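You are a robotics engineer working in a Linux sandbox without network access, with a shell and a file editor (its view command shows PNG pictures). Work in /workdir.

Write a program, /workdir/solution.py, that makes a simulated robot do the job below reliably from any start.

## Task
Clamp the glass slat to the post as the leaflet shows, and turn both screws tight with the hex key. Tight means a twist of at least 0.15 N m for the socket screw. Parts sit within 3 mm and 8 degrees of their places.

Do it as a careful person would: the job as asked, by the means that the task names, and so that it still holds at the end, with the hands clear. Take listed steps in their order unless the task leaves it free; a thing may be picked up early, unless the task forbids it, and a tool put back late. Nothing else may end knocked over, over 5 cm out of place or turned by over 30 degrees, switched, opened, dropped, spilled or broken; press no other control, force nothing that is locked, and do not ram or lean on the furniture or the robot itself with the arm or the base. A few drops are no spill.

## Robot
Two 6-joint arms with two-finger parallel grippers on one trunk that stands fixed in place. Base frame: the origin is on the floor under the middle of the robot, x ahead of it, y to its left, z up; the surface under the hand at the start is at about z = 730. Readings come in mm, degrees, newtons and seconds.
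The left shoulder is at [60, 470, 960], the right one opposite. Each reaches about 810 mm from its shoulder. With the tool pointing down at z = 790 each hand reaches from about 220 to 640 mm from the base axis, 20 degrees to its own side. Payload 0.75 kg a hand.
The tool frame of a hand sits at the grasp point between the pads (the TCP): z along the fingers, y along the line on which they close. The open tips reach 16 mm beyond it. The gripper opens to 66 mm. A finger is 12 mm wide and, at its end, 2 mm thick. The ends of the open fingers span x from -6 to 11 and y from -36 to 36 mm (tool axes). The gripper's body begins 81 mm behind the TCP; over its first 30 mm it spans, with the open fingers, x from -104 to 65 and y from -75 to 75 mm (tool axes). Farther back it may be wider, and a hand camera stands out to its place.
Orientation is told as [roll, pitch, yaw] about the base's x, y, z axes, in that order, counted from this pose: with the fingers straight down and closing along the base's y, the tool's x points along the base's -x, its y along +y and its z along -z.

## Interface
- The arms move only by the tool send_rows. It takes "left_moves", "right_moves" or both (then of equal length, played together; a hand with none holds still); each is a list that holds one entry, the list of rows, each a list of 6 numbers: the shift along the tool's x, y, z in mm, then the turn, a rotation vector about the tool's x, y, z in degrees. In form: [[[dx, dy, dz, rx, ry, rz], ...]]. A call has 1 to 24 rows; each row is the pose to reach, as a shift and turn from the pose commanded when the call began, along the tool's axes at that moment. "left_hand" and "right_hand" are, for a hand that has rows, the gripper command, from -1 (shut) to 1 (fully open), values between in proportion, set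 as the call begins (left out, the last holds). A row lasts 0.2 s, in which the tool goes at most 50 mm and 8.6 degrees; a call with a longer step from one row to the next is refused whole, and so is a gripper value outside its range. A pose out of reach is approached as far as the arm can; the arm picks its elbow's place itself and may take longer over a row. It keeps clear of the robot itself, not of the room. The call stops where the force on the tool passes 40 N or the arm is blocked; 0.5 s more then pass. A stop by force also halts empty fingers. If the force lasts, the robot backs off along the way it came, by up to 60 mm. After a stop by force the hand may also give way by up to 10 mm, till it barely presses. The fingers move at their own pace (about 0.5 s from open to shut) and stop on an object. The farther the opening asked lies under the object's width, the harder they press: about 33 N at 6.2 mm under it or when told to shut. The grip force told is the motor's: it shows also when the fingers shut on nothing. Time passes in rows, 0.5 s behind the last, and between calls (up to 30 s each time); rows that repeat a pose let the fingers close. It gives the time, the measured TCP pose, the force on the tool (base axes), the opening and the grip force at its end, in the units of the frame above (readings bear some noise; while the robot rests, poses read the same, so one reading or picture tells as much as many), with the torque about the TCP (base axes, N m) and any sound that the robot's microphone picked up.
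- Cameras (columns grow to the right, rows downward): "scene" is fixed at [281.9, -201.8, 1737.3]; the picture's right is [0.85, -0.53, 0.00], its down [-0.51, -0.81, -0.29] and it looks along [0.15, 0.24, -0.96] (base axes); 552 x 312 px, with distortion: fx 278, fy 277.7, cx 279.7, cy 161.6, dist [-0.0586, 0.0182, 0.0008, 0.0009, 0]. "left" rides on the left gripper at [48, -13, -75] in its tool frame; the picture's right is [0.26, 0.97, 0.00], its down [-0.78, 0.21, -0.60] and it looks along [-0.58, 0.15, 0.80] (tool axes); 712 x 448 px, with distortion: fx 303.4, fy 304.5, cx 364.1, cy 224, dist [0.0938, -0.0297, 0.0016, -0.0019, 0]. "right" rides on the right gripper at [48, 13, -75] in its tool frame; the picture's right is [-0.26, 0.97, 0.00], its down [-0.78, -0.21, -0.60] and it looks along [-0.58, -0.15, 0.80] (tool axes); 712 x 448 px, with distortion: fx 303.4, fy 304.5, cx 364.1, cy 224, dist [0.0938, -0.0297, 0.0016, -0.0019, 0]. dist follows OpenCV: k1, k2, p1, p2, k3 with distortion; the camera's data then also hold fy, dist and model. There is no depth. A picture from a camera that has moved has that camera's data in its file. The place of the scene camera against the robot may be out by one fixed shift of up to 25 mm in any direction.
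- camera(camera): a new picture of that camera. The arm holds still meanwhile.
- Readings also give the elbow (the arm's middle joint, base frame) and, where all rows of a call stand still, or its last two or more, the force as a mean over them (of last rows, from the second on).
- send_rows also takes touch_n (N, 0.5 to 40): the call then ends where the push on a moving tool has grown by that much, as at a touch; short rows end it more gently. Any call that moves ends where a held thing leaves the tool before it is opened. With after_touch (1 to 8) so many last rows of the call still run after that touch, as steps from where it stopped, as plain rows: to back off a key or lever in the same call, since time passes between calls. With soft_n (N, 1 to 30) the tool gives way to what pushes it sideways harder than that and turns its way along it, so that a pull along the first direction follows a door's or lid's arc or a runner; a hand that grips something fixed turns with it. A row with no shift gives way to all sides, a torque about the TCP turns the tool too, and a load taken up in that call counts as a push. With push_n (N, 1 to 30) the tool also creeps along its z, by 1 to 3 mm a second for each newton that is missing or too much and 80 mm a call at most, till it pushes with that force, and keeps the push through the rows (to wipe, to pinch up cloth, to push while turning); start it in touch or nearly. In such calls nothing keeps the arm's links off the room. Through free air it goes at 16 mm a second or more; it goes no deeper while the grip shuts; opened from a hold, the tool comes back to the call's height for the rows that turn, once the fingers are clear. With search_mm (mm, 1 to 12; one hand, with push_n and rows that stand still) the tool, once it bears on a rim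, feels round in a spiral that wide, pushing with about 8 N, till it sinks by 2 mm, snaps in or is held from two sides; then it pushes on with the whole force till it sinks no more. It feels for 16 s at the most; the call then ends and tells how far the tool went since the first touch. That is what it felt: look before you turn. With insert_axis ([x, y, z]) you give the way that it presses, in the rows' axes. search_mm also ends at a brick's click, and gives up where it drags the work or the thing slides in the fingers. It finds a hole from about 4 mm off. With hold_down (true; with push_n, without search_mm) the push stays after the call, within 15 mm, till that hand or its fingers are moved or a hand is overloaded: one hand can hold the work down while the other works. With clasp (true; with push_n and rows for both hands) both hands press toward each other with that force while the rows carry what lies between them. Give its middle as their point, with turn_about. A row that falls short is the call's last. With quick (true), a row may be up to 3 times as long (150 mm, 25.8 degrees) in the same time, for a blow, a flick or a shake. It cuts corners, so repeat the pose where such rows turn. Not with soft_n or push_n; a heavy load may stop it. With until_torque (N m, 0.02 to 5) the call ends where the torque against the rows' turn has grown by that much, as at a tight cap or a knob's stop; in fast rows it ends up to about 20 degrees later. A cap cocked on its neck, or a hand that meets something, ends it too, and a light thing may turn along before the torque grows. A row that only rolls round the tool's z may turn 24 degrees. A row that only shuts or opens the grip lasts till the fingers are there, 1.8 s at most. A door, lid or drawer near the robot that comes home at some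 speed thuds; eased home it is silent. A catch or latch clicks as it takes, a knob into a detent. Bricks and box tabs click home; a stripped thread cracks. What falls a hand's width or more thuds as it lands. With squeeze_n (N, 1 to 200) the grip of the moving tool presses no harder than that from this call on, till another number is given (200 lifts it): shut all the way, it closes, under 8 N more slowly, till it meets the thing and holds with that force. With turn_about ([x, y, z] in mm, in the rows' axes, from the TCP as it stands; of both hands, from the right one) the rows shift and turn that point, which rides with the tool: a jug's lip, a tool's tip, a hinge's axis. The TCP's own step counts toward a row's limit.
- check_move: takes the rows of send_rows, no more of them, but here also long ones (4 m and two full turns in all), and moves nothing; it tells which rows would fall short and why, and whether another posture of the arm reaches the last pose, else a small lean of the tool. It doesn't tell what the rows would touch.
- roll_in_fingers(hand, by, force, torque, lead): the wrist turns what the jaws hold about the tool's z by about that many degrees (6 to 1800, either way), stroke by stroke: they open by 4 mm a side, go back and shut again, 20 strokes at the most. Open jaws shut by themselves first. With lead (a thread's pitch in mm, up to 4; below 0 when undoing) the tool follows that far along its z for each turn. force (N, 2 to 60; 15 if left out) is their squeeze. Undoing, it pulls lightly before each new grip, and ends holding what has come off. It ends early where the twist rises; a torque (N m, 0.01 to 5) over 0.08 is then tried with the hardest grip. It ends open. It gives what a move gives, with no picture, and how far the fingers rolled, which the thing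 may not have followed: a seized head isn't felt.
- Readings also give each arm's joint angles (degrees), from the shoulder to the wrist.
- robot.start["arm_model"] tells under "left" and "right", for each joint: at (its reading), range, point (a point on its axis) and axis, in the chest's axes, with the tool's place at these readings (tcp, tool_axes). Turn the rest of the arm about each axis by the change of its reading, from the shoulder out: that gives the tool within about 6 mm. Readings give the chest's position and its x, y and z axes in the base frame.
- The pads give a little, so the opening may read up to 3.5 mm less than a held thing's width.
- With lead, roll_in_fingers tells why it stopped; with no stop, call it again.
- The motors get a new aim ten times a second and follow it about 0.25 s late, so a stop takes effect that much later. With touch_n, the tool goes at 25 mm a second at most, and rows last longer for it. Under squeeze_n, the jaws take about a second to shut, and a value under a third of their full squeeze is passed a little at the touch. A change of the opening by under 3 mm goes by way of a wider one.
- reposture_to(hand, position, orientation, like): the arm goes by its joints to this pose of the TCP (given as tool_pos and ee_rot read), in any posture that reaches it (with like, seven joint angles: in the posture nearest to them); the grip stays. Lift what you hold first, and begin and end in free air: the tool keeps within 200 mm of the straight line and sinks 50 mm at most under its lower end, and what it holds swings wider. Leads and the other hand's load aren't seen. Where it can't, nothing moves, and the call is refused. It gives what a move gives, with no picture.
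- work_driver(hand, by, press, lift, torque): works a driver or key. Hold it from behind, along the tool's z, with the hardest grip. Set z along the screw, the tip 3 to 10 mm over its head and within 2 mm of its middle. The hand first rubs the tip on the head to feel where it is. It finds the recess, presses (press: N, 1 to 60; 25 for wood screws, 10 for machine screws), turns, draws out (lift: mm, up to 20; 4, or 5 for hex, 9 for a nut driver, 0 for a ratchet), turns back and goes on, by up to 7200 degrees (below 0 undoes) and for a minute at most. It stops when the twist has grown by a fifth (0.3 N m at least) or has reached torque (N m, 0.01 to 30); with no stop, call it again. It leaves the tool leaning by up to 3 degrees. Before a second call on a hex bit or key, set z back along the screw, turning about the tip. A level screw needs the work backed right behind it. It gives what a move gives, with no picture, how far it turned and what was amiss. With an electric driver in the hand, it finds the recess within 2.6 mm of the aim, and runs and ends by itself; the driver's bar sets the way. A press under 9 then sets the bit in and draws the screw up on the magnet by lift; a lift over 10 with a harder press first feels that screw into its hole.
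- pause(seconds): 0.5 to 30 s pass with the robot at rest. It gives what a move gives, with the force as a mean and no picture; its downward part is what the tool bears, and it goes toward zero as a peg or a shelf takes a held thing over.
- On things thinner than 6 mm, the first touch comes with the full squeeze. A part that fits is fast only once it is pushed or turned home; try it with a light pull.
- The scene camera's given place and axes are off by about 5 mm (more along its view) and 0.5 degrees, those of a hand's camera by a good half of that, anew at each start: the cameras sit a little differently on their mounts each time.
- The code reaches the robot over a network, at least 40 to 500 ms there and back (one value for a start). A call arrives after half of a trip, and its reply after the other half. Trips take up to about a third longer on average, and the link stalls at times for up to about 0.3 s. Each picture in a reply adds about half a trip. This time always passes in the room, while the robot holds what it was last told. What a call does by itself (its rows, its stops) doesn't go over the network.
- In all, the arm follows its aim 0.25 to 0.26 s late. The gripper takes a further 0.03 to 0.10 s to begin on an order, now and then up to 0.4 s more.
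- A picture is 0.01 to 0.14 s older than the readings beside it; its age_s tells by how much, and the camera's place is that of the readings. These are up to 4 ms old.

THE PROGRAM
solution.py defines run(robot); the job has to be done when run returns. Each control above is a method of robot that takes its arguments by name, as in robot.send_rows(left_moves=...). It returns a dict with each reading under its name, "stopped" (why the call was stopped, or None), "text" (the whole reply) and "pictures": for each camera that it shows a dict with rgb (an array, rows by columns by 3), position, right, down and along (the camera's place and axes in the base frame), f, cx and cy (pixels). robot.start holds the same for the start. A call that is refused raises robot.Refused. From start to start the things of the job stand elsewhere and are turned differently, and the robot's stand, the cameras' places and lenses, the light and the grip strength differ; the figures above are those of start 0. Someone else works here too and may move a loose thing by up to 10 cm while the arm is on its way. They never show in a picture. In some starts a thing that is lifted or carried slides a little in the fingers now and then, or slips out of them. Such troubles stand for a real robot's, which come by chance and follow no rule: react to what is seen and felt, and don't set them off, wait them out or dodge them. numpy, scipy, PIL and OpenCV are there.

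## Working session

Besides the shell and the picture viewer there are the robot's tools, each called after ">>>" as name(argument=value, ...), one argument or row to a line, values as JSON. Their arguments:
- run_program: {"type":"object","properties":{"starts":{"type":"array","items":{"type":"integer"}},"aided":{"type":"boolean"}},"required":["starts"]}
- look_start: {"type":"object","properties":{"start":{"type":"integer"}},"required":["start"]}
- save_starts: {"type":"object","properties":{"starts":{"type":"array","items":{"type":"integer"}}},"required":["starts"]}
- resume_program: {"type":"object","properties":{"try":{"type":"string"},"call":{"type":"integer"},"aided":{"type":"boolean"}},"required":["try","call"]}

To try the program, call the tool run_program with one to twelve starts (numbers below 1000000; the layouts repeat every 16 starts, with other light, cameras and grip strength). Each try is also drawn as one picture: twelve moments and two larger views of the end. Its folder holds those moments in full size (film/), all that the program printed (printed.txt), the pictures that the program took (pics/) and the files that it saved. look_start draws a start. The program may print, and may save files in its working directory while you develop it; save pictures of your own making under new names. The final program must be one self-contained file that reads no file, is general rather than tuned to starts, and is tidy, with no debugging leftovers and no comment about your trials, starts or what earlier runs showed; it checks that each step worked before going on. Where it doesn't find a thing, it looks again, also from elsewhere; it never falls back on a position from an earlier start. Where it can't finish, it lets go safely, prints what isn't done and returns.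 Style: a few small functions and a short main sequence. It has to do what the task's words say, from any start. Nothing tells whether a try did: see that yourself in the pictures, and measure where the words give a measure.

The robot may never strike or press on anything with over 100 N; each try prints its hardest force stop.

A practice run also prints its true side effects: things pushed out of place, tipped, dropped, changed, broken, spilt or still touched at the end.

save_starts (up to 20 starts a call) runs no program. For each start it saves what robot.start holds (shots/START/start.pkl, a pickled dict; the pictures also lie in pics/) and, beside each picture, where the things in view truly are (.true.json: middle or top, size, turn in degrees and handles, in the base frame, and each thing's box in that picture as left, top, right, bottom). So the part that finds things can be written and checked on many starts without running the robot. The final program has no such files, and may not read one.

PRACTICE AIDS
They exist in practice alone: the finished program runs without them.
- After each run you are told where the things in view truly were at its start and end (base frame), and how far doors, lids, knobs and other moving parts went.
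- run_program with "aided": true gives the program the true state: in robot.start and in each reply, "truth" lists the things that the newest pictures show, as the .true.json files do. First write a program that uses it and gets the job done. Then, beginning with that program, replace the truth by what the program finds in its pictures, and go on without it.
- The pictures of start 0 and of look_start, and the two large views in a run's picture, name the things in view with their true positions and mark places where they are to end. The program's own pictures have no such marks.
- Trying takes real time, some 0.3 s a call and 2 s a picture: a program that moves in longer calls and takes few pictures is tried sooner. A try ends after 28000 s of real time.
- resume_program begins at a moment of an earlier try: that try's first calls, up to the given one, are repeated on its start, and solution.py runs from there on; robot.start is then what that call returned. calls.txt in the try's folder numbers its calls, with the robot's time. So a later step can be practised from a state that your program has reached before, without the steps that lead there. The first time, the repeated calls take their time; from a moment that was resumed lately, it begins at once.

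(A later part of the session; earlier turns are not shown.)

```bash
cd /workdir; python3 -c "
import pickle, numpy as np, json
for i in range(16):
    s=pickle.load(open(f'shots/{i}/start.pkl','rb'))
    print(i,s['left_tool_pos'],s['left_ee_rot'],s['right_tool_pos'],s['right_ee_rot'],s['chest position'],s['chest axes'][0],s['arm_model']['left']['point'][1],s['arm_model']['right']['point'][1])
    for c,p in s['pictures'].items(): print('    ',c,p['rgb'].shape,p['f'],p['fy'],p['cx'],p['cy'],p['dist'],p['model'], p['position'] if c=='scene' else '')
"; cat shots/0/pics/000_right.true.json
```

```text
0 [410.4, 246.2, 993.9] [0.5, 0.5, -0.1] [333.1, -120.3, 1046.2] [-0.6, 0.4, 0.1] [0.0, -0.0, 959.9] [1.0, 0.0004, 0.0] [60.0, 470.0, 0.0] [60.0, -470.0, 0.0]
     scene (312, 552, 3) 278.0 277.7 279.7 161.6 [-0.0586  0.0182  0.0008  0.0009  0.    ] radial [ 281.9 -201.8 1737.3]
     right (448, 712, 3) 303.4 304.5 364.1 224.0 [ 0.0938 -0.0297  0.0016 -0.0019  0.    ] radial 
     left (448, 712, 3) 303.4 304.5 364.1 224.0 [ 0.0938 -0.0297  0.0016 -0.0019  0.    ] radial 
1 [269.2, 108.9, 1062.5] [0.6, 0.3, 0.0] [314.1, -163.1, 1078.7] [-0.4, 0.4, 0.0] [0.1, -0.2, 959.9] [1.0, 0.0, 0.0] [60.0, 470.0, 0.0] [60.0, -470.0, 0.0]
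     scene (312, 552, 3) 338.3 338.0 279.7 161.6 [-0.0586  0.0182  0.0008  0.0009  0.    ] radial [ 304.1 -749.4 1455.4]
     right (448, 712, 3) 303.4 304.5 364.1 224.0 [ 0.0938 -0.0297  0.0016 -0.0019  0.    ] radial 
     left (448, 712, 3) 303.4 304.5 364.1 224.0 [ 0.0938 -0.0297  0.0016 -0.0019  0.    ] radial 
2 [332.9, 122.0, 991.7] [0.6, 0.4, 0.0] [308.3, -173.9, 1063.0] [-0.2, 0.5, 0.2] [-0.1, -0.2, 960.0] [1.0, 0.0004, 0.0] [60.0, 470.0, 0.0] [60.0, -470.0, 0.0]
     scene (312, 552, 3) 406.5 406.1 279.7 161.6 [-0.0586  0.0182  0.0008  0.0009  0.    ] radial [ 124.2  328.3 2030.8]
     right (448, 712, 3) 303.4 304.5 364.1 224.0 [ 0.0938 -0.0297  0.0016 -0.0019  0.    ] radial 
     left (448, 712, 3) 303.4 304.5 364.1 224.0 [ 0.0938 -0.0297  0.0016 -0.0019  0.    ] radial 
3 [350.4, 228.6, 1019.3] [0.4, 0.5, 0.0] [332.0, -123.0, 1021.4] [-0.6, 0.4, 0.1] [0.1, -0.0, 960.1] [1.0, 0.0, 0.0] [60.0, 470.0, 0.0] [60.0, -470.0, 0.0]
     scene (312, 552, 3) 406.5 406.1 279.7 161.6 [-0.0586  0.0182  0.0008  0.0009  0.    ] radial [ 172.6 1014.2 1595.9]
     right (448, 712, 3) 303.4 304.5 364.1 224.0 [ 0.0938 -0.0297  0.0016 -0.0019  0.    ] radial 
     left (448, 712, 3) 303.4 304.5 364.1 224.0 [ 0.0938 -0.0297  0.0016 -0.0019  0.    ] radial 
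4 [338.2, 105.0, 1026.4] [0.7, 0.4, -0.1] [391.3, -293.0, 1074.4] [-0.4, 0.6, 0.1] [0.1, -0.1, 960.1] [1.0, 0.0, 0.0] [60.0, 470.0, 0.0] [60.0, -470.0, 0.0]
     scene (312, 552, 3) 340.0 339.7 279.7 161.6 [-0.0586  0.0182  0.0008  0.0009  0.    ] radial [ 250.8  236.  1731.1]
     right (448, 712, 3) 303.4 304.5 364.1 224.0 [ 0.0938 -0.0297  0.0016 -0.0019  0.    ] radial 
     left (448, 712, 3) 303.4 304.5 364.1 224.0 [ 0.0938 -0.0297  0.0016 -0.0019  0.    ] radial 
5 [330.0, 128.9, 1041.4] [0.6, 0.4, -0.1] [308.5, -174.6, 1075.8] [-0.4, 0.2, 0.0] [0.0, 0.0, 959.9] [1.0, 0.0, 0.0] [60.0, 470.0, 0.0] [60.0, -470.0, 0.0]
     scene (312, 552, 3) 406.5 406.1 279.7 161.6 [-0.0586  0.0182  0.0008  0.0009  0.    ] radial [  40.   701.1 1932.2]
     right (448, 712, 3) 303.4 304.5 364.1 224.0 [ 0.0938 -0.0297  0.0016 -0.0019  0.    ] radial 
     left (448, 712, 3) 303.4 304.5 364.1 224.0 [ 0.0938 -0.0297  0.0016 -0.0019  0.    ] radial 
6 [370.8, 193.6, 1029.4] [0.4, 0.5, 0.0] [344.2, -83.1, 1030.6] [-0.5, 0.5, 0.2] [0.0, 0.3, 960.0] [1.0, 0.0004, 0.0] [60.0, 470.0, 0.0] [60.0, -470.0, 0.0]
     scene (312, 552, 3) 308.7 308.4 279.7 161.6 [-0.0586  0.0182  0.0008  0.0009  0.    ] radial [ 253.4  291.  1780.6]
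     right (448, 712, 3) 303.4 304.5 364.1 224.0 [ 0.0938 -0.0297  0.0016 -0.0019  0.    ] radial 
     left (448, 712, 3) 303.4 304.5 364.1 224.0 [ 0.0938 -0.0297  0.0016 -0.0019  0.    ] radial 
7 [377.7, 179.2, 994.8] [0.5, 0.5, -0.1] [320.9, -150.0, 1036.3] [-0.4, 0.3, 0.1] [0.0, -0.0, 960.0] [1.0, 0.0, 0.0] [60.0, 470.0, 0.0] [60.0, -470.0, 0.0]
     scene (312, 552, 3) 316.4 316.1 279.7 161.6 [-0.0586  0.0182  0.0008  0.0009  0.    ] radial [ 138.4 -717.2 1344.6]
     right (448, 712, 3) 303.4 304.5 364.1 224.0 [ 0.0938 -0.0297  0.0016 -0.0019  0.    ] radial 
     left (448, 712, 3) 303.4 304.5 364.1 224.0 [ 0.0938 -0.0297  0.0016 -0.0019  0.    ] radial 
8 [353.7, 223.7, 1003.0] [0.4, 0.5, -0.1] [324.2, -142.9, 998.8] [-0.6, 0.4, 0.1] [0.1, -0.1, 959.9] [1.0, 0.0, 0.0] [60.0, 470.0, 0.0] [60.0, -470.0, 0.0]
     scene (312, 552, 3) 318.6 318.3 279.7 161.6 [-0.0586  0.0182  0.0008  0.0009  0.    ] radial [ 342.6  -45.9 1755.3]
     right (448, 712, 3) 303.4 304.5 364.1 224.0 [ 0.0938 -0.0297  0.0016 -0.0019  0.    ] radial 
     left (448, 712, 3) 303.4 304.5 364.1 224.0 [ 0.0938 -0.0297  0.0016 -0.0019  0.    ] radial 
9 [414.7, 233.5, 990.3] [0.4, 0.5, -0.1] [336.9, -108.5, 997.4] [-0.5, 0.4, 0.1] [-0.1, -0.0, 960.1] [1.0, 0.0, 0.0] [60.0, 470.0, 0.0] [60.0, -470.0, 0.0]
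     scene (312, 552, 3) 283.4 283.1 279.7 161.6 [-0.0586  0.0182  0.0008  0.0009  0.    ] radial [ 340.4 -245.3 1728.6]
     right (448, 712, 3) 303.4 304.5 364.1 224.0 [ 0.0938 -0.0297  0.0016 -0.0019  0.    ] radial 
     left (448, 712, 3) 303.4 304.5 364.1 224.0 [ 0.0938 -0.0297  0.0016 -0.0019  0.    ] radial 
10 [323.6, 143.9, 1013.7] [0.5, 0.4, -0.1] [319.5, -153.2, 1041.0] [-0.6, 0.4, 0.0] [0.1, -0.0, 959.9] [1.0, 0.0, 0.0] [60.0, 470.0, 0.0] [60.0, -470.0, 0.0]
     scene (312, 552, 3) 298.2 297.9 279.7 161.6 [-0.0586  0.0182  0.0008  0.0009  0.    ] radial [ 271.3 -660.3 1441.6]
     right (448, 712, 3) 303.4 304.5 364.1 224.0 [ 0.0938 -0.0297  0.0016 -0.0019  0.    ] radial 
     left (448, 712, 3) 303.4 304.5 364.1 224.0 [ 0.0938 -0.0297  0.0016 -0.0019  0.    ] radial 
11 [388.7, 153.6, 957.4] [0.5, 0.5, 0.0] [314.0, -163.5, 1082.5] [-0.4, 0.3, 0.1] [-0.1, 0.1, 960.0] [1.0, 0.0004, 0.0] [60.0, 470.0, 0.0] [60.0, -470.0, 0.0]
     scene (312, 552, 3) 303.2 302.9 279.7 161.6 [-0.0586  0.0182  0.0008  0.0009  0.    ] radial [ 332.4 -109.  1778. ]
     right (448, 712, 3) 303.4 304.5 364.1 224.0 [ 0.0938 -0.0297  0.0016 -0.0019  0.    ] radial 
     left (448, 712, 3) 303.4 304.5 364.1 224.0 [ 0.0938 -0.0297  0.0016 -0.0019  0.    ] radial 
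12 [340.7, 96.3, 980.1] [0.7, 0.3, 0.0] [326.8, -135.3, 1038.0] [-0.5, 0.6, 0.1] [-0.0, -0.1, 960.2] [1.0, 0.0, 0.0] [60.0, 470.0, 0.0] [60.0, -470.0, 0.0]
     scene (312, 552, 3) 406.5 406.1 279.7 161.6 [-0.0586  0.0182  0.0008  0.0009  0.    ] radial [ 117.3  117.1 2111.6]
     right (448, 712, 3) 303.4 304.5 364.1 224.0 [ 0.0938 -0.0297  0.0016 -0.0019  0.    ] radial 
     left (448, 712, 3) 303.4 304.5 364.1 224.0 [ 0.0938 -0.0297  0.0016 -0.0019  0.    ] radial 
13 [331.9, 124.1, 1024.5] [0.6, 0.4, 0.0] [366.2, -201.3, 1023.7] [-0.3, 0.6, 0.1] [-0.0, 0.1, 960.1] [1.0, 0.0004, 0.0] [60.0, 470.0, 0.0] [60.0, -470.0, 0.0]
     scene (312, 552, 3) 406.5 406.1 279.7 161.6 [-0.0586  0.0182  0.0008  0.0009  0.    ] radial [  11.7 -747.8 1808.9]
     right (448, 712, 3) 303.4 304.5 364.1 224.0 [ 0.0938 -0.0297  0.0016 -0.0019  0.    ] radial 
     left (448, 712, 3) 303.4 304.5 364.1 224.0 [ 0.0938 -0.0297  0.0016 -0.0019  0.    ] radial 
14 [372.7, 190.4, 1029.8] [0.4, 0.4, 0.0] [334.3, -115.7, 1006.6] [-0.6, 0.4, 0.1] [-0.0, -0.3, 960.1] [1.0, 0.0, 0.0] [60.0, 470.0, 0.0] [60.0, -470.0, 0.0]
     scene (312, 552, 3) 406.5 406.1 279.7 161.6 [-0.0586  0.0182  0.0008  0.0009  0.    ] radial [  20.3 -216.7 2067.9]
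     right (448, 712, 3) 303.4 304.5 364.1 224.0 [ 0.0938 -0.0297  0.0016 -0.0019  0.    ] radial 
     left (448, 712, 3) 303.4 304.5 364.1 224.0 [ 0.0938 -0.0297  0.0016 -0.0019  0.    ] radial 
15 [353.2, 15.2, 955.4] [0.7, 0.5, -0.1] [386.9, -330.4, 1055.8] [-0.3, 0.5, 0.2] [0.1, 0.1, 960.0] [1.0, 0.0, 0.0] [60.0, 470.0, 0.0] [60.0, -470.0, 0.0]
     scene (312, 552, 3) 283.6 283.3 279.7 161.6 [-0.0586  0.0182  0.0008  0.0009  0.    ] radial [ 256.8   31.9 1784.8]
     right (448, 712, 3) 303.4 304.5 364.1 224.0 [ 0.0938 -0.0297  0.0016 -0.0019  0.    ] radial 
     left (448, 712, 3) 303.4 304.5 364.1 224.0 [ 0.0938 -0.0297  0.0016 -0.0019  0.    ] radial 
{"time_s": 0.0, "things": [{"name": "clamp post", "centre": [352.0, 10.0, 762.0], "size": [230.0, 98.0, 40.0], "yaw": -90.0, "tilt": 0, "foot_top_z": [742.0, 782.0], "box": [380, -6, 635, 122]}, {"name": "glass slat", "centre": [408.0, 225.0, 758.0], "size": [210.0, 58.0, 8.0], "yaw": 0.0, "tilt": 0, "foot_top_z": [754.0, 762.0], "box": [659, -7, 729, 132]}, {"name": "safety pin", "centre": [373.0, -194.0, 754.0], "size": [8.0, 8.0, 25.0], "yaw": 137.0, "tilt": 0, "foot_top_z": [742.0, 767.0], "box": [304, 107, 314, 121]}, {"name": "rubber pad", "centre": [338.0, 325.0, 753.0], "size": [40.0, 30.0, 6.0], "yaw": -90.0, "tilt": 0, "foot_top_z": [750.0, 756.0]}, {"name": "clamp cover", "centre": [495.0, 374.0, 751.0], "size": [44.0, 57.0, 20.0], "yaw": 139.0, "tilt": 7, "foot_top_z": [738.0, 765.0]}, {"name": "safety pin", "centre": [298.0, -214.0, 754.0], "size": [8.0, 8.0, 25.0], "yaw": 16.0, "tilt": 0, "foot_top_z": [742.0, 767.0], "box": [255, 40, 268, 52]}, {"name": "rubber pad", "centre": [408.0, 325.0, 753.0], "size": [40.0, 30.0, 6.0], "yaw": -90.0, "tilt": 0, "foot_top_z": [750.0, 756.0]}, {"name": "clamp cover",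 "centre": [405.0, 393.0, 751.0], "size": [44.0, 57.0, 20.0], "yaw": -45.0, "tilt": 7, "foot_top_z": [738.0, 765.0]}, {"name": "socket screw", "centre": [412.0, -358.0, 759.0], "size": [13.0, 13.0, 34.0], "yaw": 58.0, "tilt": 0, "foot_top_z": [742.0, 776.0], "box": [191, 170, 212, 189]}, {"name": "socket screw", "centre": [420.0, -183.0, 759.0], "size": [13.0, 13.0, 34.0], "yaw": -8.0, "tilt": 0, "foot_top_z": [742.0, 776.0], "box": [325, 142, 336, 160]}, {"name": "hex key", "centre": [523.0, -240.0, 796.0], "size": [76.0, 18.0, 108.0], "yaw": -90.0, "tilt": 0, "foot_top_z": [742.0, 850.0], "box": [282, 233, 342, 276]}, {"name": "cream job board", "centre": [463.0, 10.0, 758.0], "size": [860.0, 400.0, 57.0], "yaw": -90.0, "tilt": 0, "foot_top_z": [730.0, 787.0], "box": [70, -8, 730, 301]}, {"name": "clamping jig", "centre": [533.0, 10.0, 759.0], "size": [290.0, 170.0, 34.0], "yaw": -90.0, "tilt": 0, "foot_top_z": [742.0, 776.0], "box": [374, 83, 633, 254]}]}
```

View /workdir/runs/002_start4/pics/000_scene.png

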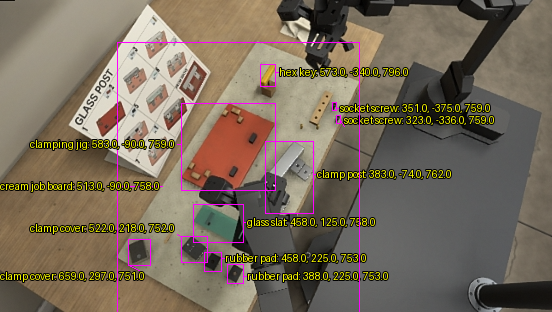

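View /workdir/runs/002_start4/pics/000_left.png

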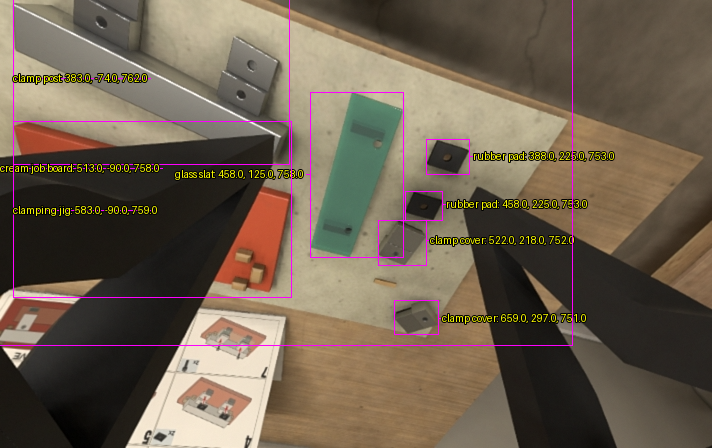

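View /workdir/runs/002_start4/pics/000_right.png

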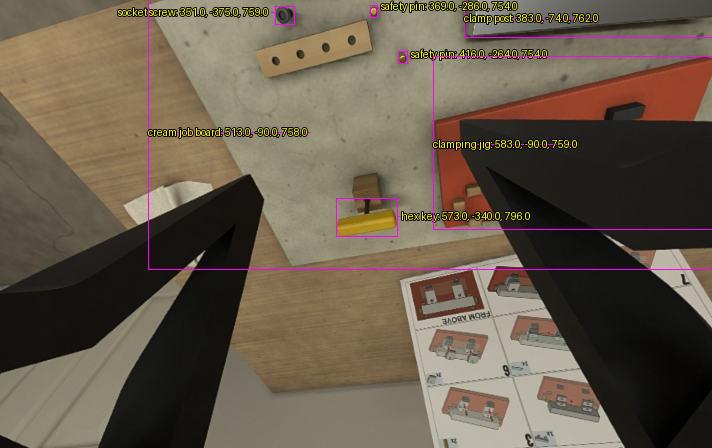

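```bash
cd /workdir; cat > tmp/geo.py <<'EOF'
import numpy as np, cv2, json, pickle
from scipy.spatial.transform import Rotation as Rot
def K(p): return np.array([[p['f'],0,p['cx']],[0,p['fy'],p['cy']],[0,0,1.]])
def Rc(p): return np.array([p['right'],p['down'],p['along']],float).T
def ray(p,uv):
    n=cv2.undistortPoints(np.array(uv,float).reshape(-1,1,2),K(p),np.array(p['dist'],float)).reshape(-1,2)
    return np.c_[n,np.ones(len(n))]@Rc(p).T
def onz(p,uv,z):
    d=ray(p,uv); o=np.array(p['position']); return o+d*((z-o[2])/d[:,2])[:,None]
def proj(p,X):
    X=(np.array(X,float).reshape(-1,3)-p['position'])@Rc(p)
    return cv2.projectPoints(X,np.zeros(3),np.zeros(3),K(p),np.array(p['dist'],float))[0].reshape(-1,2)
EOF
cd tmp; python3 -c "
from geo import *
s=pickle.load(open('../shots/0/start.pkl','rb'))
p=s['pictures']['scene']
print(onz(p,[(402,193),(322,108)],735))
for z in (900,950,1000): print(onz(p,[(465,147),(366,49)],z))
"
```

```text
[[ 759.09267835 -287.63905717  735.        ]
 [ 705.69340413  153.94509056  735.        ]]
[[ 955.5530521  -267.90854844  900.        ]
 [ 910.25987165  207.95560303  900.        ]]
[[ 915.32535282 -263.96082669  950.        ]
 [ 872.73688875  183.48673864  950.        ]]
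[[ 875.09765354 -260.01310494 1000.        ]
 [ 835.21390585  159.01787425 1000.        ]]
```

```bash
cd /workdir; cat > solution.py <<'EOF'
import numpy as np, os, pickle, sys
from scipy.spatial.transform import Rotation as Rot
R0=np.diag([-1.,1,-1])
def rot(rpy): return Rot.from_euler('xyz',rpy,degrees=True).as_matrix()@R0
class Arm:
    def __init__(s,robot,side):
        s.r=robot; s.side=side; st=robot.start
        s.p=np.array(st[side+'_tool_pos']); s.R=rot([0,0,0])
    def go(s,p,rpy,grip=None):
        R=rot(rpy); p=np.array(p,float)
        d=s.R.T@(p-s.p); w=Rot.from_matrix(s.R.T@R).as_rotvec(degrees=True)
        n=int(max(1,np.ceil(np.linalg.norm(d)/35),np.ceil(np.linalg.norm(w)/7)))
        rows=[list(np.r_[d,w]*(i+1)/n) for i in range(n)]
        kw={s.side+'_moves':[rows]}
        if grip is not None: kw[s.side+'_hand']=grip
        o=s.r.send_rows(**kw); s.p=p; s.R=R
        print(p,rpy,o[s.side+'_tool_pos'],o[s.side+'_ee_rot'],o['stopped'],o[s.side+'_force'],list(o['pictures']))
        return o
def run(robot):
    print(os.getcwd(), os.path.exists('/workdir/tmp/geo.py'), sys.version, [m for m in dir(robot) if m[0]!='_'])
    r=Arm(robot,'right'); l=Arm(robot,'left')
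    o=r.go([560,-100,1050],[0,-25,0]); print(o['text']); print(o.keys())
    o=robot.camera(camera='right'); print(o['text']); print(o.keys())
    for p in ([700,-180,980],[680,-60,980],[660,50,980],[620,50,900],[640,-60,900],[660,-180,900],[610,-180,850],[600,-60,850]):
        r.go(p,[0,-32,5]); robot.camera(camera='right')
    r.go([500,-150,1000],[0,0,0])
EOF
```

```text
(no output)
```

>>> run_program(
  starts=[0],
  aided=true,
)

```text
start 0: the program ran to its end; ended at 15 s after 19 calls; force stops 0; side effects: none; picture: runs/003_start0/film.png
truly, at the start (base frame, mm): clamp post middle [352.0, 10.0, 762.0], turned -90.0 degrees; glass slat middle [408.0, 225.0, 758.0], turned 0.0 degrees; safety pin middle [373.0, -194.0, 754.0], turned 137.0 degrees; rubber pad middle [338.0, 325.0, 753.0], turned -90.0 degrees; clamp cover middle [495.0, 374.0, 751.0], turned 139.0 degrees; safety pin middle [298.0, -214.0, 754.0], turned 16.0 degrees; rubber pad middle [408.0, 325.0, 753.0], turned -90.0 degrees; clamp cover middle [405.0, 393.0, 751.0], turned -45.0 degrees; socket screw middle [412.0, -358.0, 759.0], turned 58.0 degrees; socket screw middle [420.0, -183.0, 759.0], turned -8.0 degrees; hex key middle [523.0, -240.0, 796.0], turned -90.0 degrees; cream job board middle [463.0, 10.0, 758.0], turned -90.0 degrees; clamping jig middle [533.0, 10.0, 759.0], turned -90.0 degrees
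truly, at the end (base frame, mm): clamp post middle [352.0, 10.0, 762.0], turned -90.0 degrees; glass slat middle [408.0, 225.0, 758.0], turned 0.0 degrees; rubber pad middle [338.0, 325.0, 753.0], turned -90.0 degrees; clamp cover middle [495.0, 374.0, 751.0], turned 139.0 degrees; rubber pad middle [408.0, 325.0, 753.0], turned -90.0 degrees; clamp cover middle [405.0, 393.0, 751.0], turned -45.0 degrees; hex key middle [523.0, -240.0, 796.0], turned -90.0 degrees; cloth middle [552.0, -561.0, 741.0]; cream job board middle [463.0, 10.0, 758.0], turned -90.0 degrees; clamping jig middle [533.0, 10.0, 759.0], turned -90.0 degrees
/workdir/runs/003_start0 True 3.13.15 (main, Aug  5 2026, 12:25:43) [GCC 15.3.0] ['Refused', 'start']
[ 560. -100. 1050.] [0, -25, 0] [526.0, -103.9, 1052.8] [0.1, -21.3, 0.1] None [-2.8, -2.4, -0.2] []
time: 2.1
left_tool_pos: [410.5, 246.0, 994.0]
left_ee_rot: [0.5, 0.6, -0.1]
left_force: [-1.7, 1.2, -1.0]
left_moment: [-0.12, -0.13, -0.01]
left_width: 66.0
left_grasp_force: 0.1
left_joint angles: [32.6, 12.3, 0.0, 86.6, -0.1, 81.8, 32.5]
left_elbow: [165.9, 404.7, 1240.4]
right_tool_pos: [526.0, -103.9, 1052.8]
right_ee_rot: [0.1, -21.3, 0.1]
right_force: [-2.8, -2.4, -0.2]
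right_moment: [0.0, 0.08, 0.01]
right_width: 66.1
right_grasp_force: 0.0
right_joint angles: [42.9, 48.8, 0.0, 16.4, -14.3, 98.5, 38.5]
right_elbow: [251.6, -289.7, 1113.8]
right hand out of reach, approached as far as the arm can: row 7 (row 7: the arm is stretched; short by 34.0 mm and 3.0 degrees)
right joints allow a turn about the tool's z of: [130.0, -210.0]
chest position: [0.0, -0.0, 959.9]
chest axes: [[1.0, 0.0, 0.0], [0.0, 1.0, 0.0], [0.0, 0.0, 1.0]]
dict_keys(['stopped', 'text', 'time', 'left_tool_pos', 'left_ee_rot', 'left_force', 'left_moment', 'left_width', 'left_grasp_force', 'left_joint angles', 'left_elbow', 'right_tool_pos', 'right_ee_rot', 'right_force', 'right_moment', 'right_width', 'right_grasp_force', 'right_joint angles', 'right_elbow', 'right hand out of reach, approached as far as the arm can', "right joints allow a turn about the tool's z of", 'chest position', 'chest axes', 'truth', 'pictures'])
taken
dict_keys(['stopped', 'text', 'taken', 'truth', 'pictures'])
[ 700. -180.  980.] [0, -32, 5] [658.1, -184.6, 968.4] [0.4, -27.6, 4.9] None [-5.2, -2.7, -1.2] []
[680. -60. 980.] [0, -32, 5] [658.6, -184.2, 969.2] [0.6, -27.8, 4.9] None [-2.9, -2.4, 1.1] []
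[660.  50. 980.] [0, -32, 5] [657.9, -182.6, 969.5] [0.7, -27.8, 4.9] None [-3.5, -2.5, 0.5] []
[620.  50. 900.] [0, -32, 5] [610.9, -182.8, 869.2] [-0.4, -25.8, 5.2] None [12.1, 7.1, -1.8] []
[640. -60. 900.] [0, -32, 5] [629.0, -288.2, 869.3] [0.2, -25.8, 5.0] None [11.4, 3.6, -0.9] []
[ 660. -180.  900.] [0, -32, 5] [646.6, -408.7, 870.3] [0.9, -26.1, 4.7] None [9.5, 2.1, -1.2] []
[ 610. -180.  850.] [0, -32, 5] [594.7, -410.2, 825.5] [0.9, -26.1, 4.6] None [9.1, 0.5, -2.6] []
[600. -60. 850.] [0, -32, 5] [585.0, -289.4, 844.1] [0.9, -28.0, 4.6] None [-7.7, -2.5, 1.7] []
[ 500. -150. 1000.] [0, 0, 0] [497.2, -381.0, 983.2] [-0.1, 5.8, 0.0] None [0.1, -0.4, -3.8] []
```

```bash
cd /workdir; ls runs/003_start0 runs/003_start0/*/ ; cat runs/003_start0/calls.txt | head -30; python3 -c "
from PIL import Image
import glob
f=sorted(glob.glob('runs/003_start0/pics/*right.png'))
W=Image.new('RGB',(712*2,448*2))
for i,g in enumerate(f[1:5]): W.paste(Image.open(g).rotate(180),(i%2*712,i//2*448))
W.save('tmp/a.png')"
```

```text
runs/003_start0:
calls.txt
film
film.png
pics
printed.txt
solution.py

runs/003_start0/film/:
00_0s.png
01_0s.png
02_5s.png
03_5s.png
04_5s.png
05_5s.png
06_11s.png
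07_11s.png
08_11s.png
09_11s.png
10_15s.png
11_15s.png

runs/003_start0/pics/:
000_left.json
000_left.png
000_right.json
000_right.png
000_scene.json
000_scene.png
002_right.json
002_right.png
004_right.json
004_right.png
006_right.json
006_right.png
009_right.json
009_right.png
011_right.json
011_right.png
013_right.json
013_right.png
016_right.json
016_right.png
018_right.json
018_right.png
020_right.json
020_right.png
1 2.1 s send_rows
2 2.1 s camera
3 4.0 s send_rows
4 4.1 s camera
5 5.0 s send_rows
6 5.0 s camera
7 5.9 s send_rows
8 6.0 s camera
9 7.4 s send_rows
10 7.5 s camera
11 9.0 s send_rows
12 9.0 s camera
13 10.5 s send_rows
14 10.6 s camera
15 11.8 s send_rows
16 11.9 s camera
17 13.4 s send_rows
18 13.5 s camera
19 15.3 s send_rows
```

View /workdir/tmp/a.png

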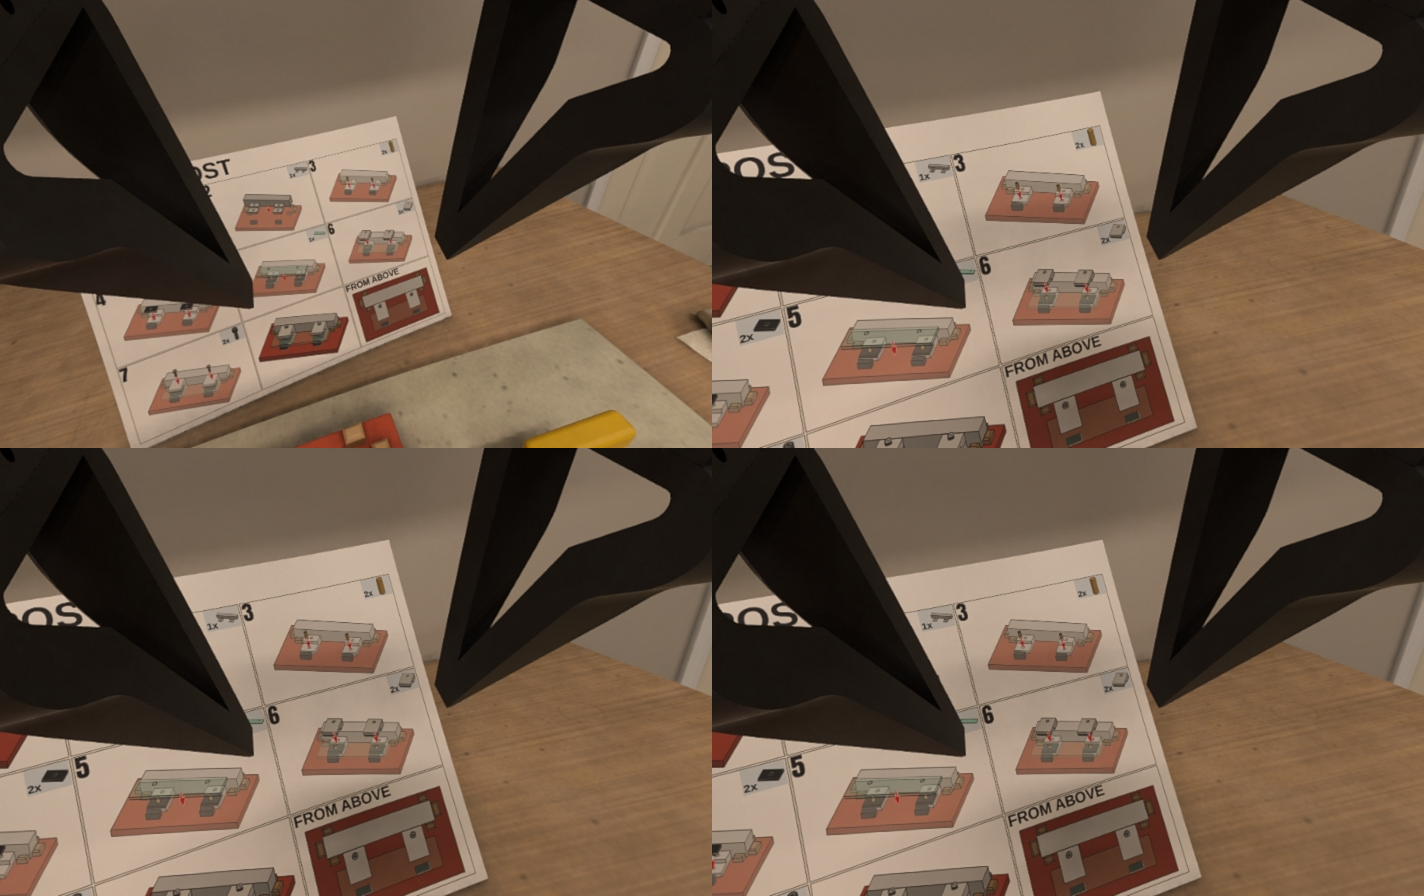

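View /workdir/runs/003_start0/film.png

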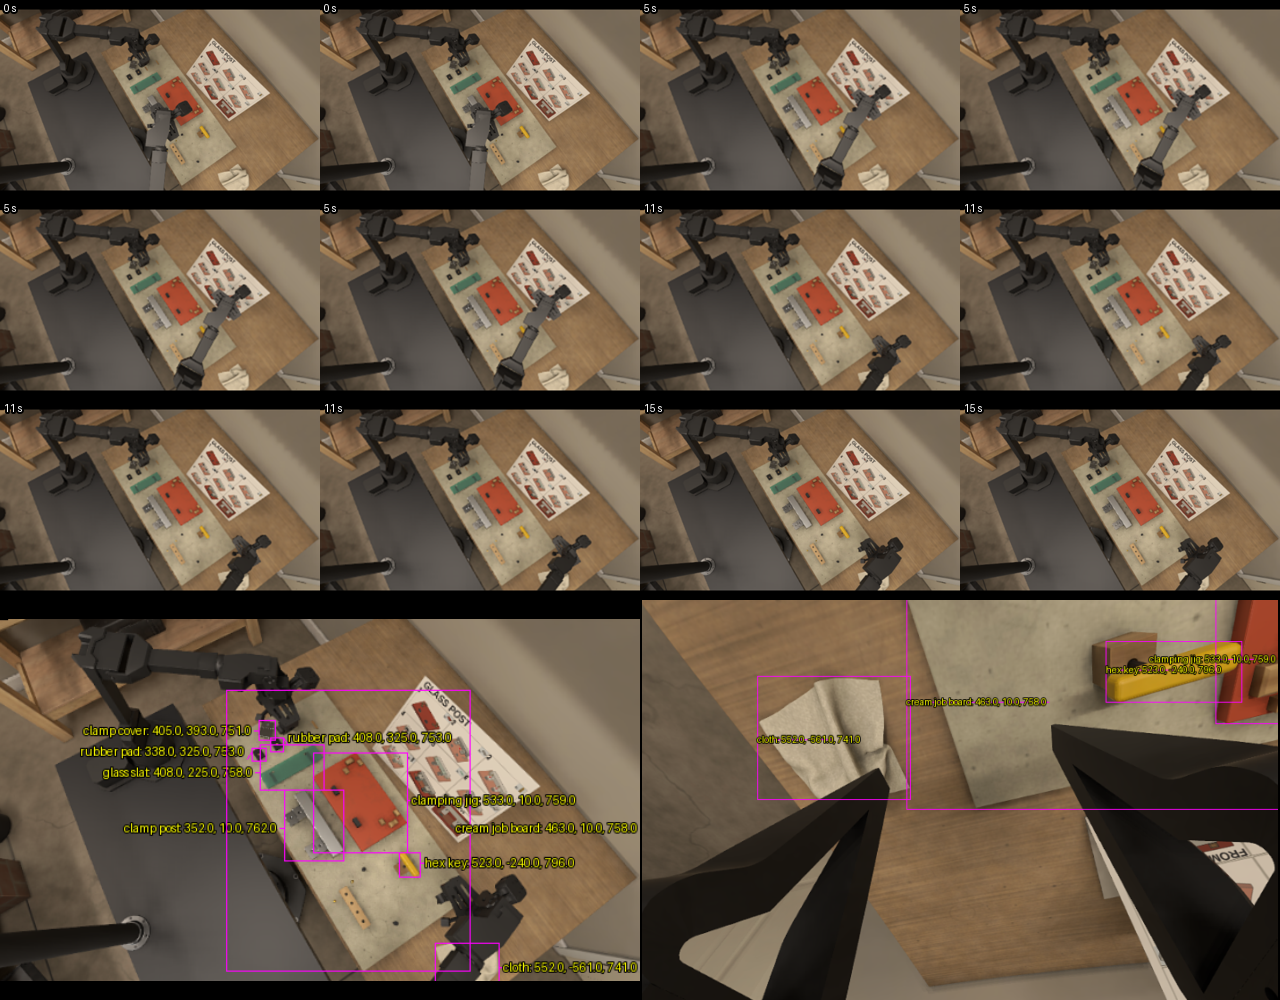

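```bash
cd /workdir; cat > tmp/lib0.py <<'EOF'
import numpy as np, os, pickle, sys
from scipy.spatial.transform import Rotation as Rot
R0=np.diag([-1.,1,-1])
def rot(rpy): return Rot.from_euler('xyz',rpy,degrees=True).as_matrix()@R0
def rpy_of(R): return Rot.from_matrix(R@R0).as_euler('xyz',degrees=True)
def reach(side,p,R):
    w=np.array(p,float)-200*R[:,2]
    return np.linalg.norm(w-[60,470 if side=='left' else -470,960])
LOG=[]
class Arm:
    def __init__(s,robot,side):
        s.r=robot; s.side=side; st=robot.start; s.o=st
        s.p=np.array(st[side+'_tool_pos']); s.R=rot([0,0,0])
    def go(s,p,R,grip=None,step=35,hold=0,**k):
        if np.shape(R)==(3,): R=rot(R)
        p=np.array(p,float)
        if reach(s.side,p,R)>600: print('too far',p,reach(s.side,p,R)); return None
        d=s.R.T@(p-s.p); w=Rot.from_matrix(s.R.T@R).as_rotvec(degrees=True)
        n=int(max(1,np.ceil(np.linalg.norm(d)/step),np.ceil(np.linalg.norm(w)/7)))
        if n+hold>24:
            s.go((s.p+p)/2,s.R@Rot.from_rotvec(w/2,degrees=True).as_matrix(),grip,step)
            return s.go(p,R,grip,step,hold,**k)
        rows=[list(np.r_[d,w]*min(i+1,n)/n) for i in range(n+hold)]
        kw={s.side+'_moves':[rows]}
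        if grip is not None: kw[s.side+'_hand']=grip
        o=s.r.send_rows(**kw,**k); s.p=p; s.R=R; s.o=o
        print(s.side,p.round(1),rpy_of(R).round(1),'err',(o[s.side+'_tool_pos']-p).round(1),(o[s.side+'_ee_rot']-rpy_of(R)).round(1),o['stopped'],o[s.side+'_force'],[k for k in o if 'reach' in k])
        return o
    def shot(s,tag=''):
        c=s.r.camera(camera=s.side)
        LOG.append(dict(side=s.side,tag=tag,pic=c['pictures'][s.side],truth=c.get('truth'),state={k:v for k,v in s.o.items() if k not in('pictures','truth')},cmd=(s.p.copy(),s.R.copy())))
        return c['pictures'][s.side]
def dump(): pickle.dump(LOG,open('log.pkl','wb'))
EOF
cat > solution.py <<'EOF'
import sys; sys.path.insert(0,'/workdir/tmp')
from lib0 import *
def run(robot):
    r=Arm(robot,'right'); l=Arm(robot,'left')
    # leaflet frame
    BL=np.array([706,154,735.]); BR=np.array([759,-288,735.]); TL=np.array([873,180,950.])
    u=BR-BL; v=TL-BL; n=np.cross(u,v); n/=np.linalg.norm(n)
    if n[2]<0: n=-n
    print(n)
    for arm,cols in ((r,(0.83,0.5)),(l,(0.17,))):
        arm.go([500,-200 if arm is r else 200,1000],[0,-30,0])
        for a in cols:
            for b in (0.72,0.44,0.16):
                T=BL+a*u+b*v
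                yaw=10 if arm is r else -10
                if a==0.5: yaw=25
                R=rot([0,-50,yaw])
                look=R@np.array([-0.3,0,0.95]); 
                for dist in (125,140,160,180,200,220):
                    cam=T-look*dist
                    p=cam-R@np.array([48,13 if arm is r else -13,-75])
                    if reach(arm.side,p,R)<595 and p[2]>800: break
                if arm.go(p,R): arm.shot()
        arm.go([500,-200 if arm is r else 200,1000],[0,-30,0])
        arm.go([400,-300 if arm is r else 300,1000],[0,0,0])
    dump()
EOF
```

```text
(no output)
```

>>> run_program(
  starts=[0],
  aided=true,
)

```text
start 0: the program ran to its end; ended at 22 s after 18 calls; force stops 0; side effects: none; picture: runs/004_start0/film.png
truly, at the start (base frame, mm): clamp post middle [352.0, 10.0, 762.0], turned -90.0 degrees; glass slat middle [408.0, 225.0, 758.0], turned 0.0 degrees; safety pin middle [373.0, -194.0, 754.0], turned 137.0 degrees; rubber pad middle [338.0, 325.0, 753.0], turned -90.0 degrees; clamp cover middle [495.0, 374.0, 751.0], turned 139.0 degrees; safety pin middle [298.0, -214.0, 754.0], turned 16.0 degrees; rubber pad middle [408.0, 325.0, 753.0], turned -90.0 degrees; clamp cover middle [405.0, 393.0, 751.0], turned -45.0 degrees; socket screw middle [412.0, -358.0, 759.0], turned 58.0 degrees; socket screw middle [420.0, -183.0, 759.0], turned -8.0 degrees; hex key middle [523.0, -240.0, 796.0], turned -90.0 degrees; cream job board middle [463.0, 10.0, 758.0], turned -90.0 degrees; clamping jig middle [533.0, 10.0, 759.0], turned -90.0 degrees
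truly, at the end (base frame, mm): clamp post middle [352.0, 10.0, 762.0], turned -90.0 degrees; glass slat middle [408.0, 225.0, 758.0], turned 0.0 degrees; rubber pad middle [338.0, 325.0, 753.0], turned -90.0 degrees; clamp cover middle [495.0, 374.0, 751.0], turned 139.0 degrees; rubber pad middle [408.0, 325.0, 753.0], turned -90.0 degrees; clamp cover middle [405.0, 393.0, 751.0], turned -45.0 degrees; socket screw middle [412.0, -358.0, 759.0], turned 58.0 degrees; socket screw middle [420.0, -183.0, 759.0], turned -8.0 degrees; hex key middle [523.0, -240.0, 796.0], turned -90.0 degrees; cloth middle [552.0, -561.0, 741.0]; cream job board middle [463.0, 10.0, 758.0], turned -90.0 degrees; clamping jig middle [533.0, 10.0, 759.0], turned -90.0 degrees
[-0.78076248 -0.09362084  0.61777431]
right [ 500. -200. 1000.] [  0. -30.   0.] err [-0.3  0.5  0.3] [-0.6  1.1  0.5] None [3.1, 2.5, 1.7] []
too far [ 760.00255442 -226.77661863  962.14473972] 604.5998641022571
right [ 749.5 -227.7  886.7] [  0. -50.  10.] err [-3.8  2.7 -2.4] [-0.1  1.1  0.2] None [-13.9, -5.5, 0.1] []
right [ 752.6 -226.2  805.6] [  0. -50.  10.] err [-1.4  1.8 10. ] [-0.1  0.2  0.4] None [-4.7, -0.8, 5.4] []
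too far [ 754.71544202 -108.33351502  962.14473972] 643.6028566133089
right [ 708.  -115.6  901.9] [  0. -50.  25.] err [ -4.6  -4.8 -36.4] [-0.3  3.4  0.1] None [3.6, 2.4, -3.5] []
right [ 694.6 -107.3  826.5] [  0. -50.  25.] err [ 0.5 -1.4  4.7] [ 0.4  0.2 -0.3] None [3.6, 2.0, 3.0] []
right [ 500. -200. 1000.] [  0. -30.   0.] err [  2.8   1.4 -10.9] [-0.9  1.3  0.8] None [8.0, 5.8, 1.2] []
right [ 400. -300. 1000.] [0. 0. 0.] err [ 2.8  2.2 -4.8] [-0.5  0.7  0.3] None [8.2, 3.9, 0.6] []
left [ 500.  200. 1000.] [  0. -30.   0.] err [-4.4  2.3  1. ] [ 0.3  1.  -0.3] None [-4.8, 3.6, -0.7] []
too far [725.02255442 130.21661863 962.14473972] 616.0400603314516
left [696.4 119.7 894.3] [ -0. -50. -10.] err [-3.5 -1.1 -4.4] [ 0.7  0.7 -0.6] None [-11.8, 6.4, 0.5] []
left [685.9 106.1 818.9] [ -0. -50. -10.] err [-0.9  2.5  3. ] [0.5 0.3 0. ] None [2.6, -1.3, 1.8] []
left [ 500.  200. 1000.] [  0. -30.   0.] err [  5.7  -0.1 -11. ] [ 1.2  1.1 -0.6] None [6.9, -4.6, 0.1] []
left [ 400.  300. 1000.] [0. 0. 0.] err [ 2.3 -3.  -2.9] [ 0.7  0.7 -0.3] None [6.7, -4.4, 1.2] []
```

```bash
cd /workdir; cat > tmp/sheet.py <<'EOF'
import sys,glob
from PIL import Image, ImageDraw
def sheet(files,out,cols=2,scale=1.0,rot=True):
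    ims=[Image.open(f).convert('RGB') for f in files]
    w,h=int(712*scale),int(448*scale)
    W=Image.new('RGB',(w*cols,h*((len(ims)+cols-1)//cols)))
    for i,(im,f) in enumerate(zip(ims,files)):
        if rot and 'scene' not in f: im=im.rotate(180)
        im=im.resize((w,h),Image.LANCZOS); ImageDraw.Draw(im).text((4,4),f.split('/')[-1],fill=(0,255,255))
        W.paste(im,(i%cols*w,i//cols*h))
    W.save(out)
if __name__=='__main__':
    run=glob.glob('/workdir/runs/%03d_*'%int(sys.argv[1]))[0]
    f=[g for g in sorted(glob.glob(run+'/pics/*.png')) if '/000_' not in g]
    a,b=int(sys.argv[2]),int(sys.argv[3])
    sheet(f[a:b],'/workdir/tmp/a.png' if len(sys.argv)<7 else sys.argv[6],int(sys.argv[4]) if len(sys.argv)>4 else 2,float(sys.argv[5]) if len(sys.argv)>5 else 1)
    print(len(f))
EOF
python3 tmp/sheet.py 4 0 6 2 1.2
```

```text
6
```

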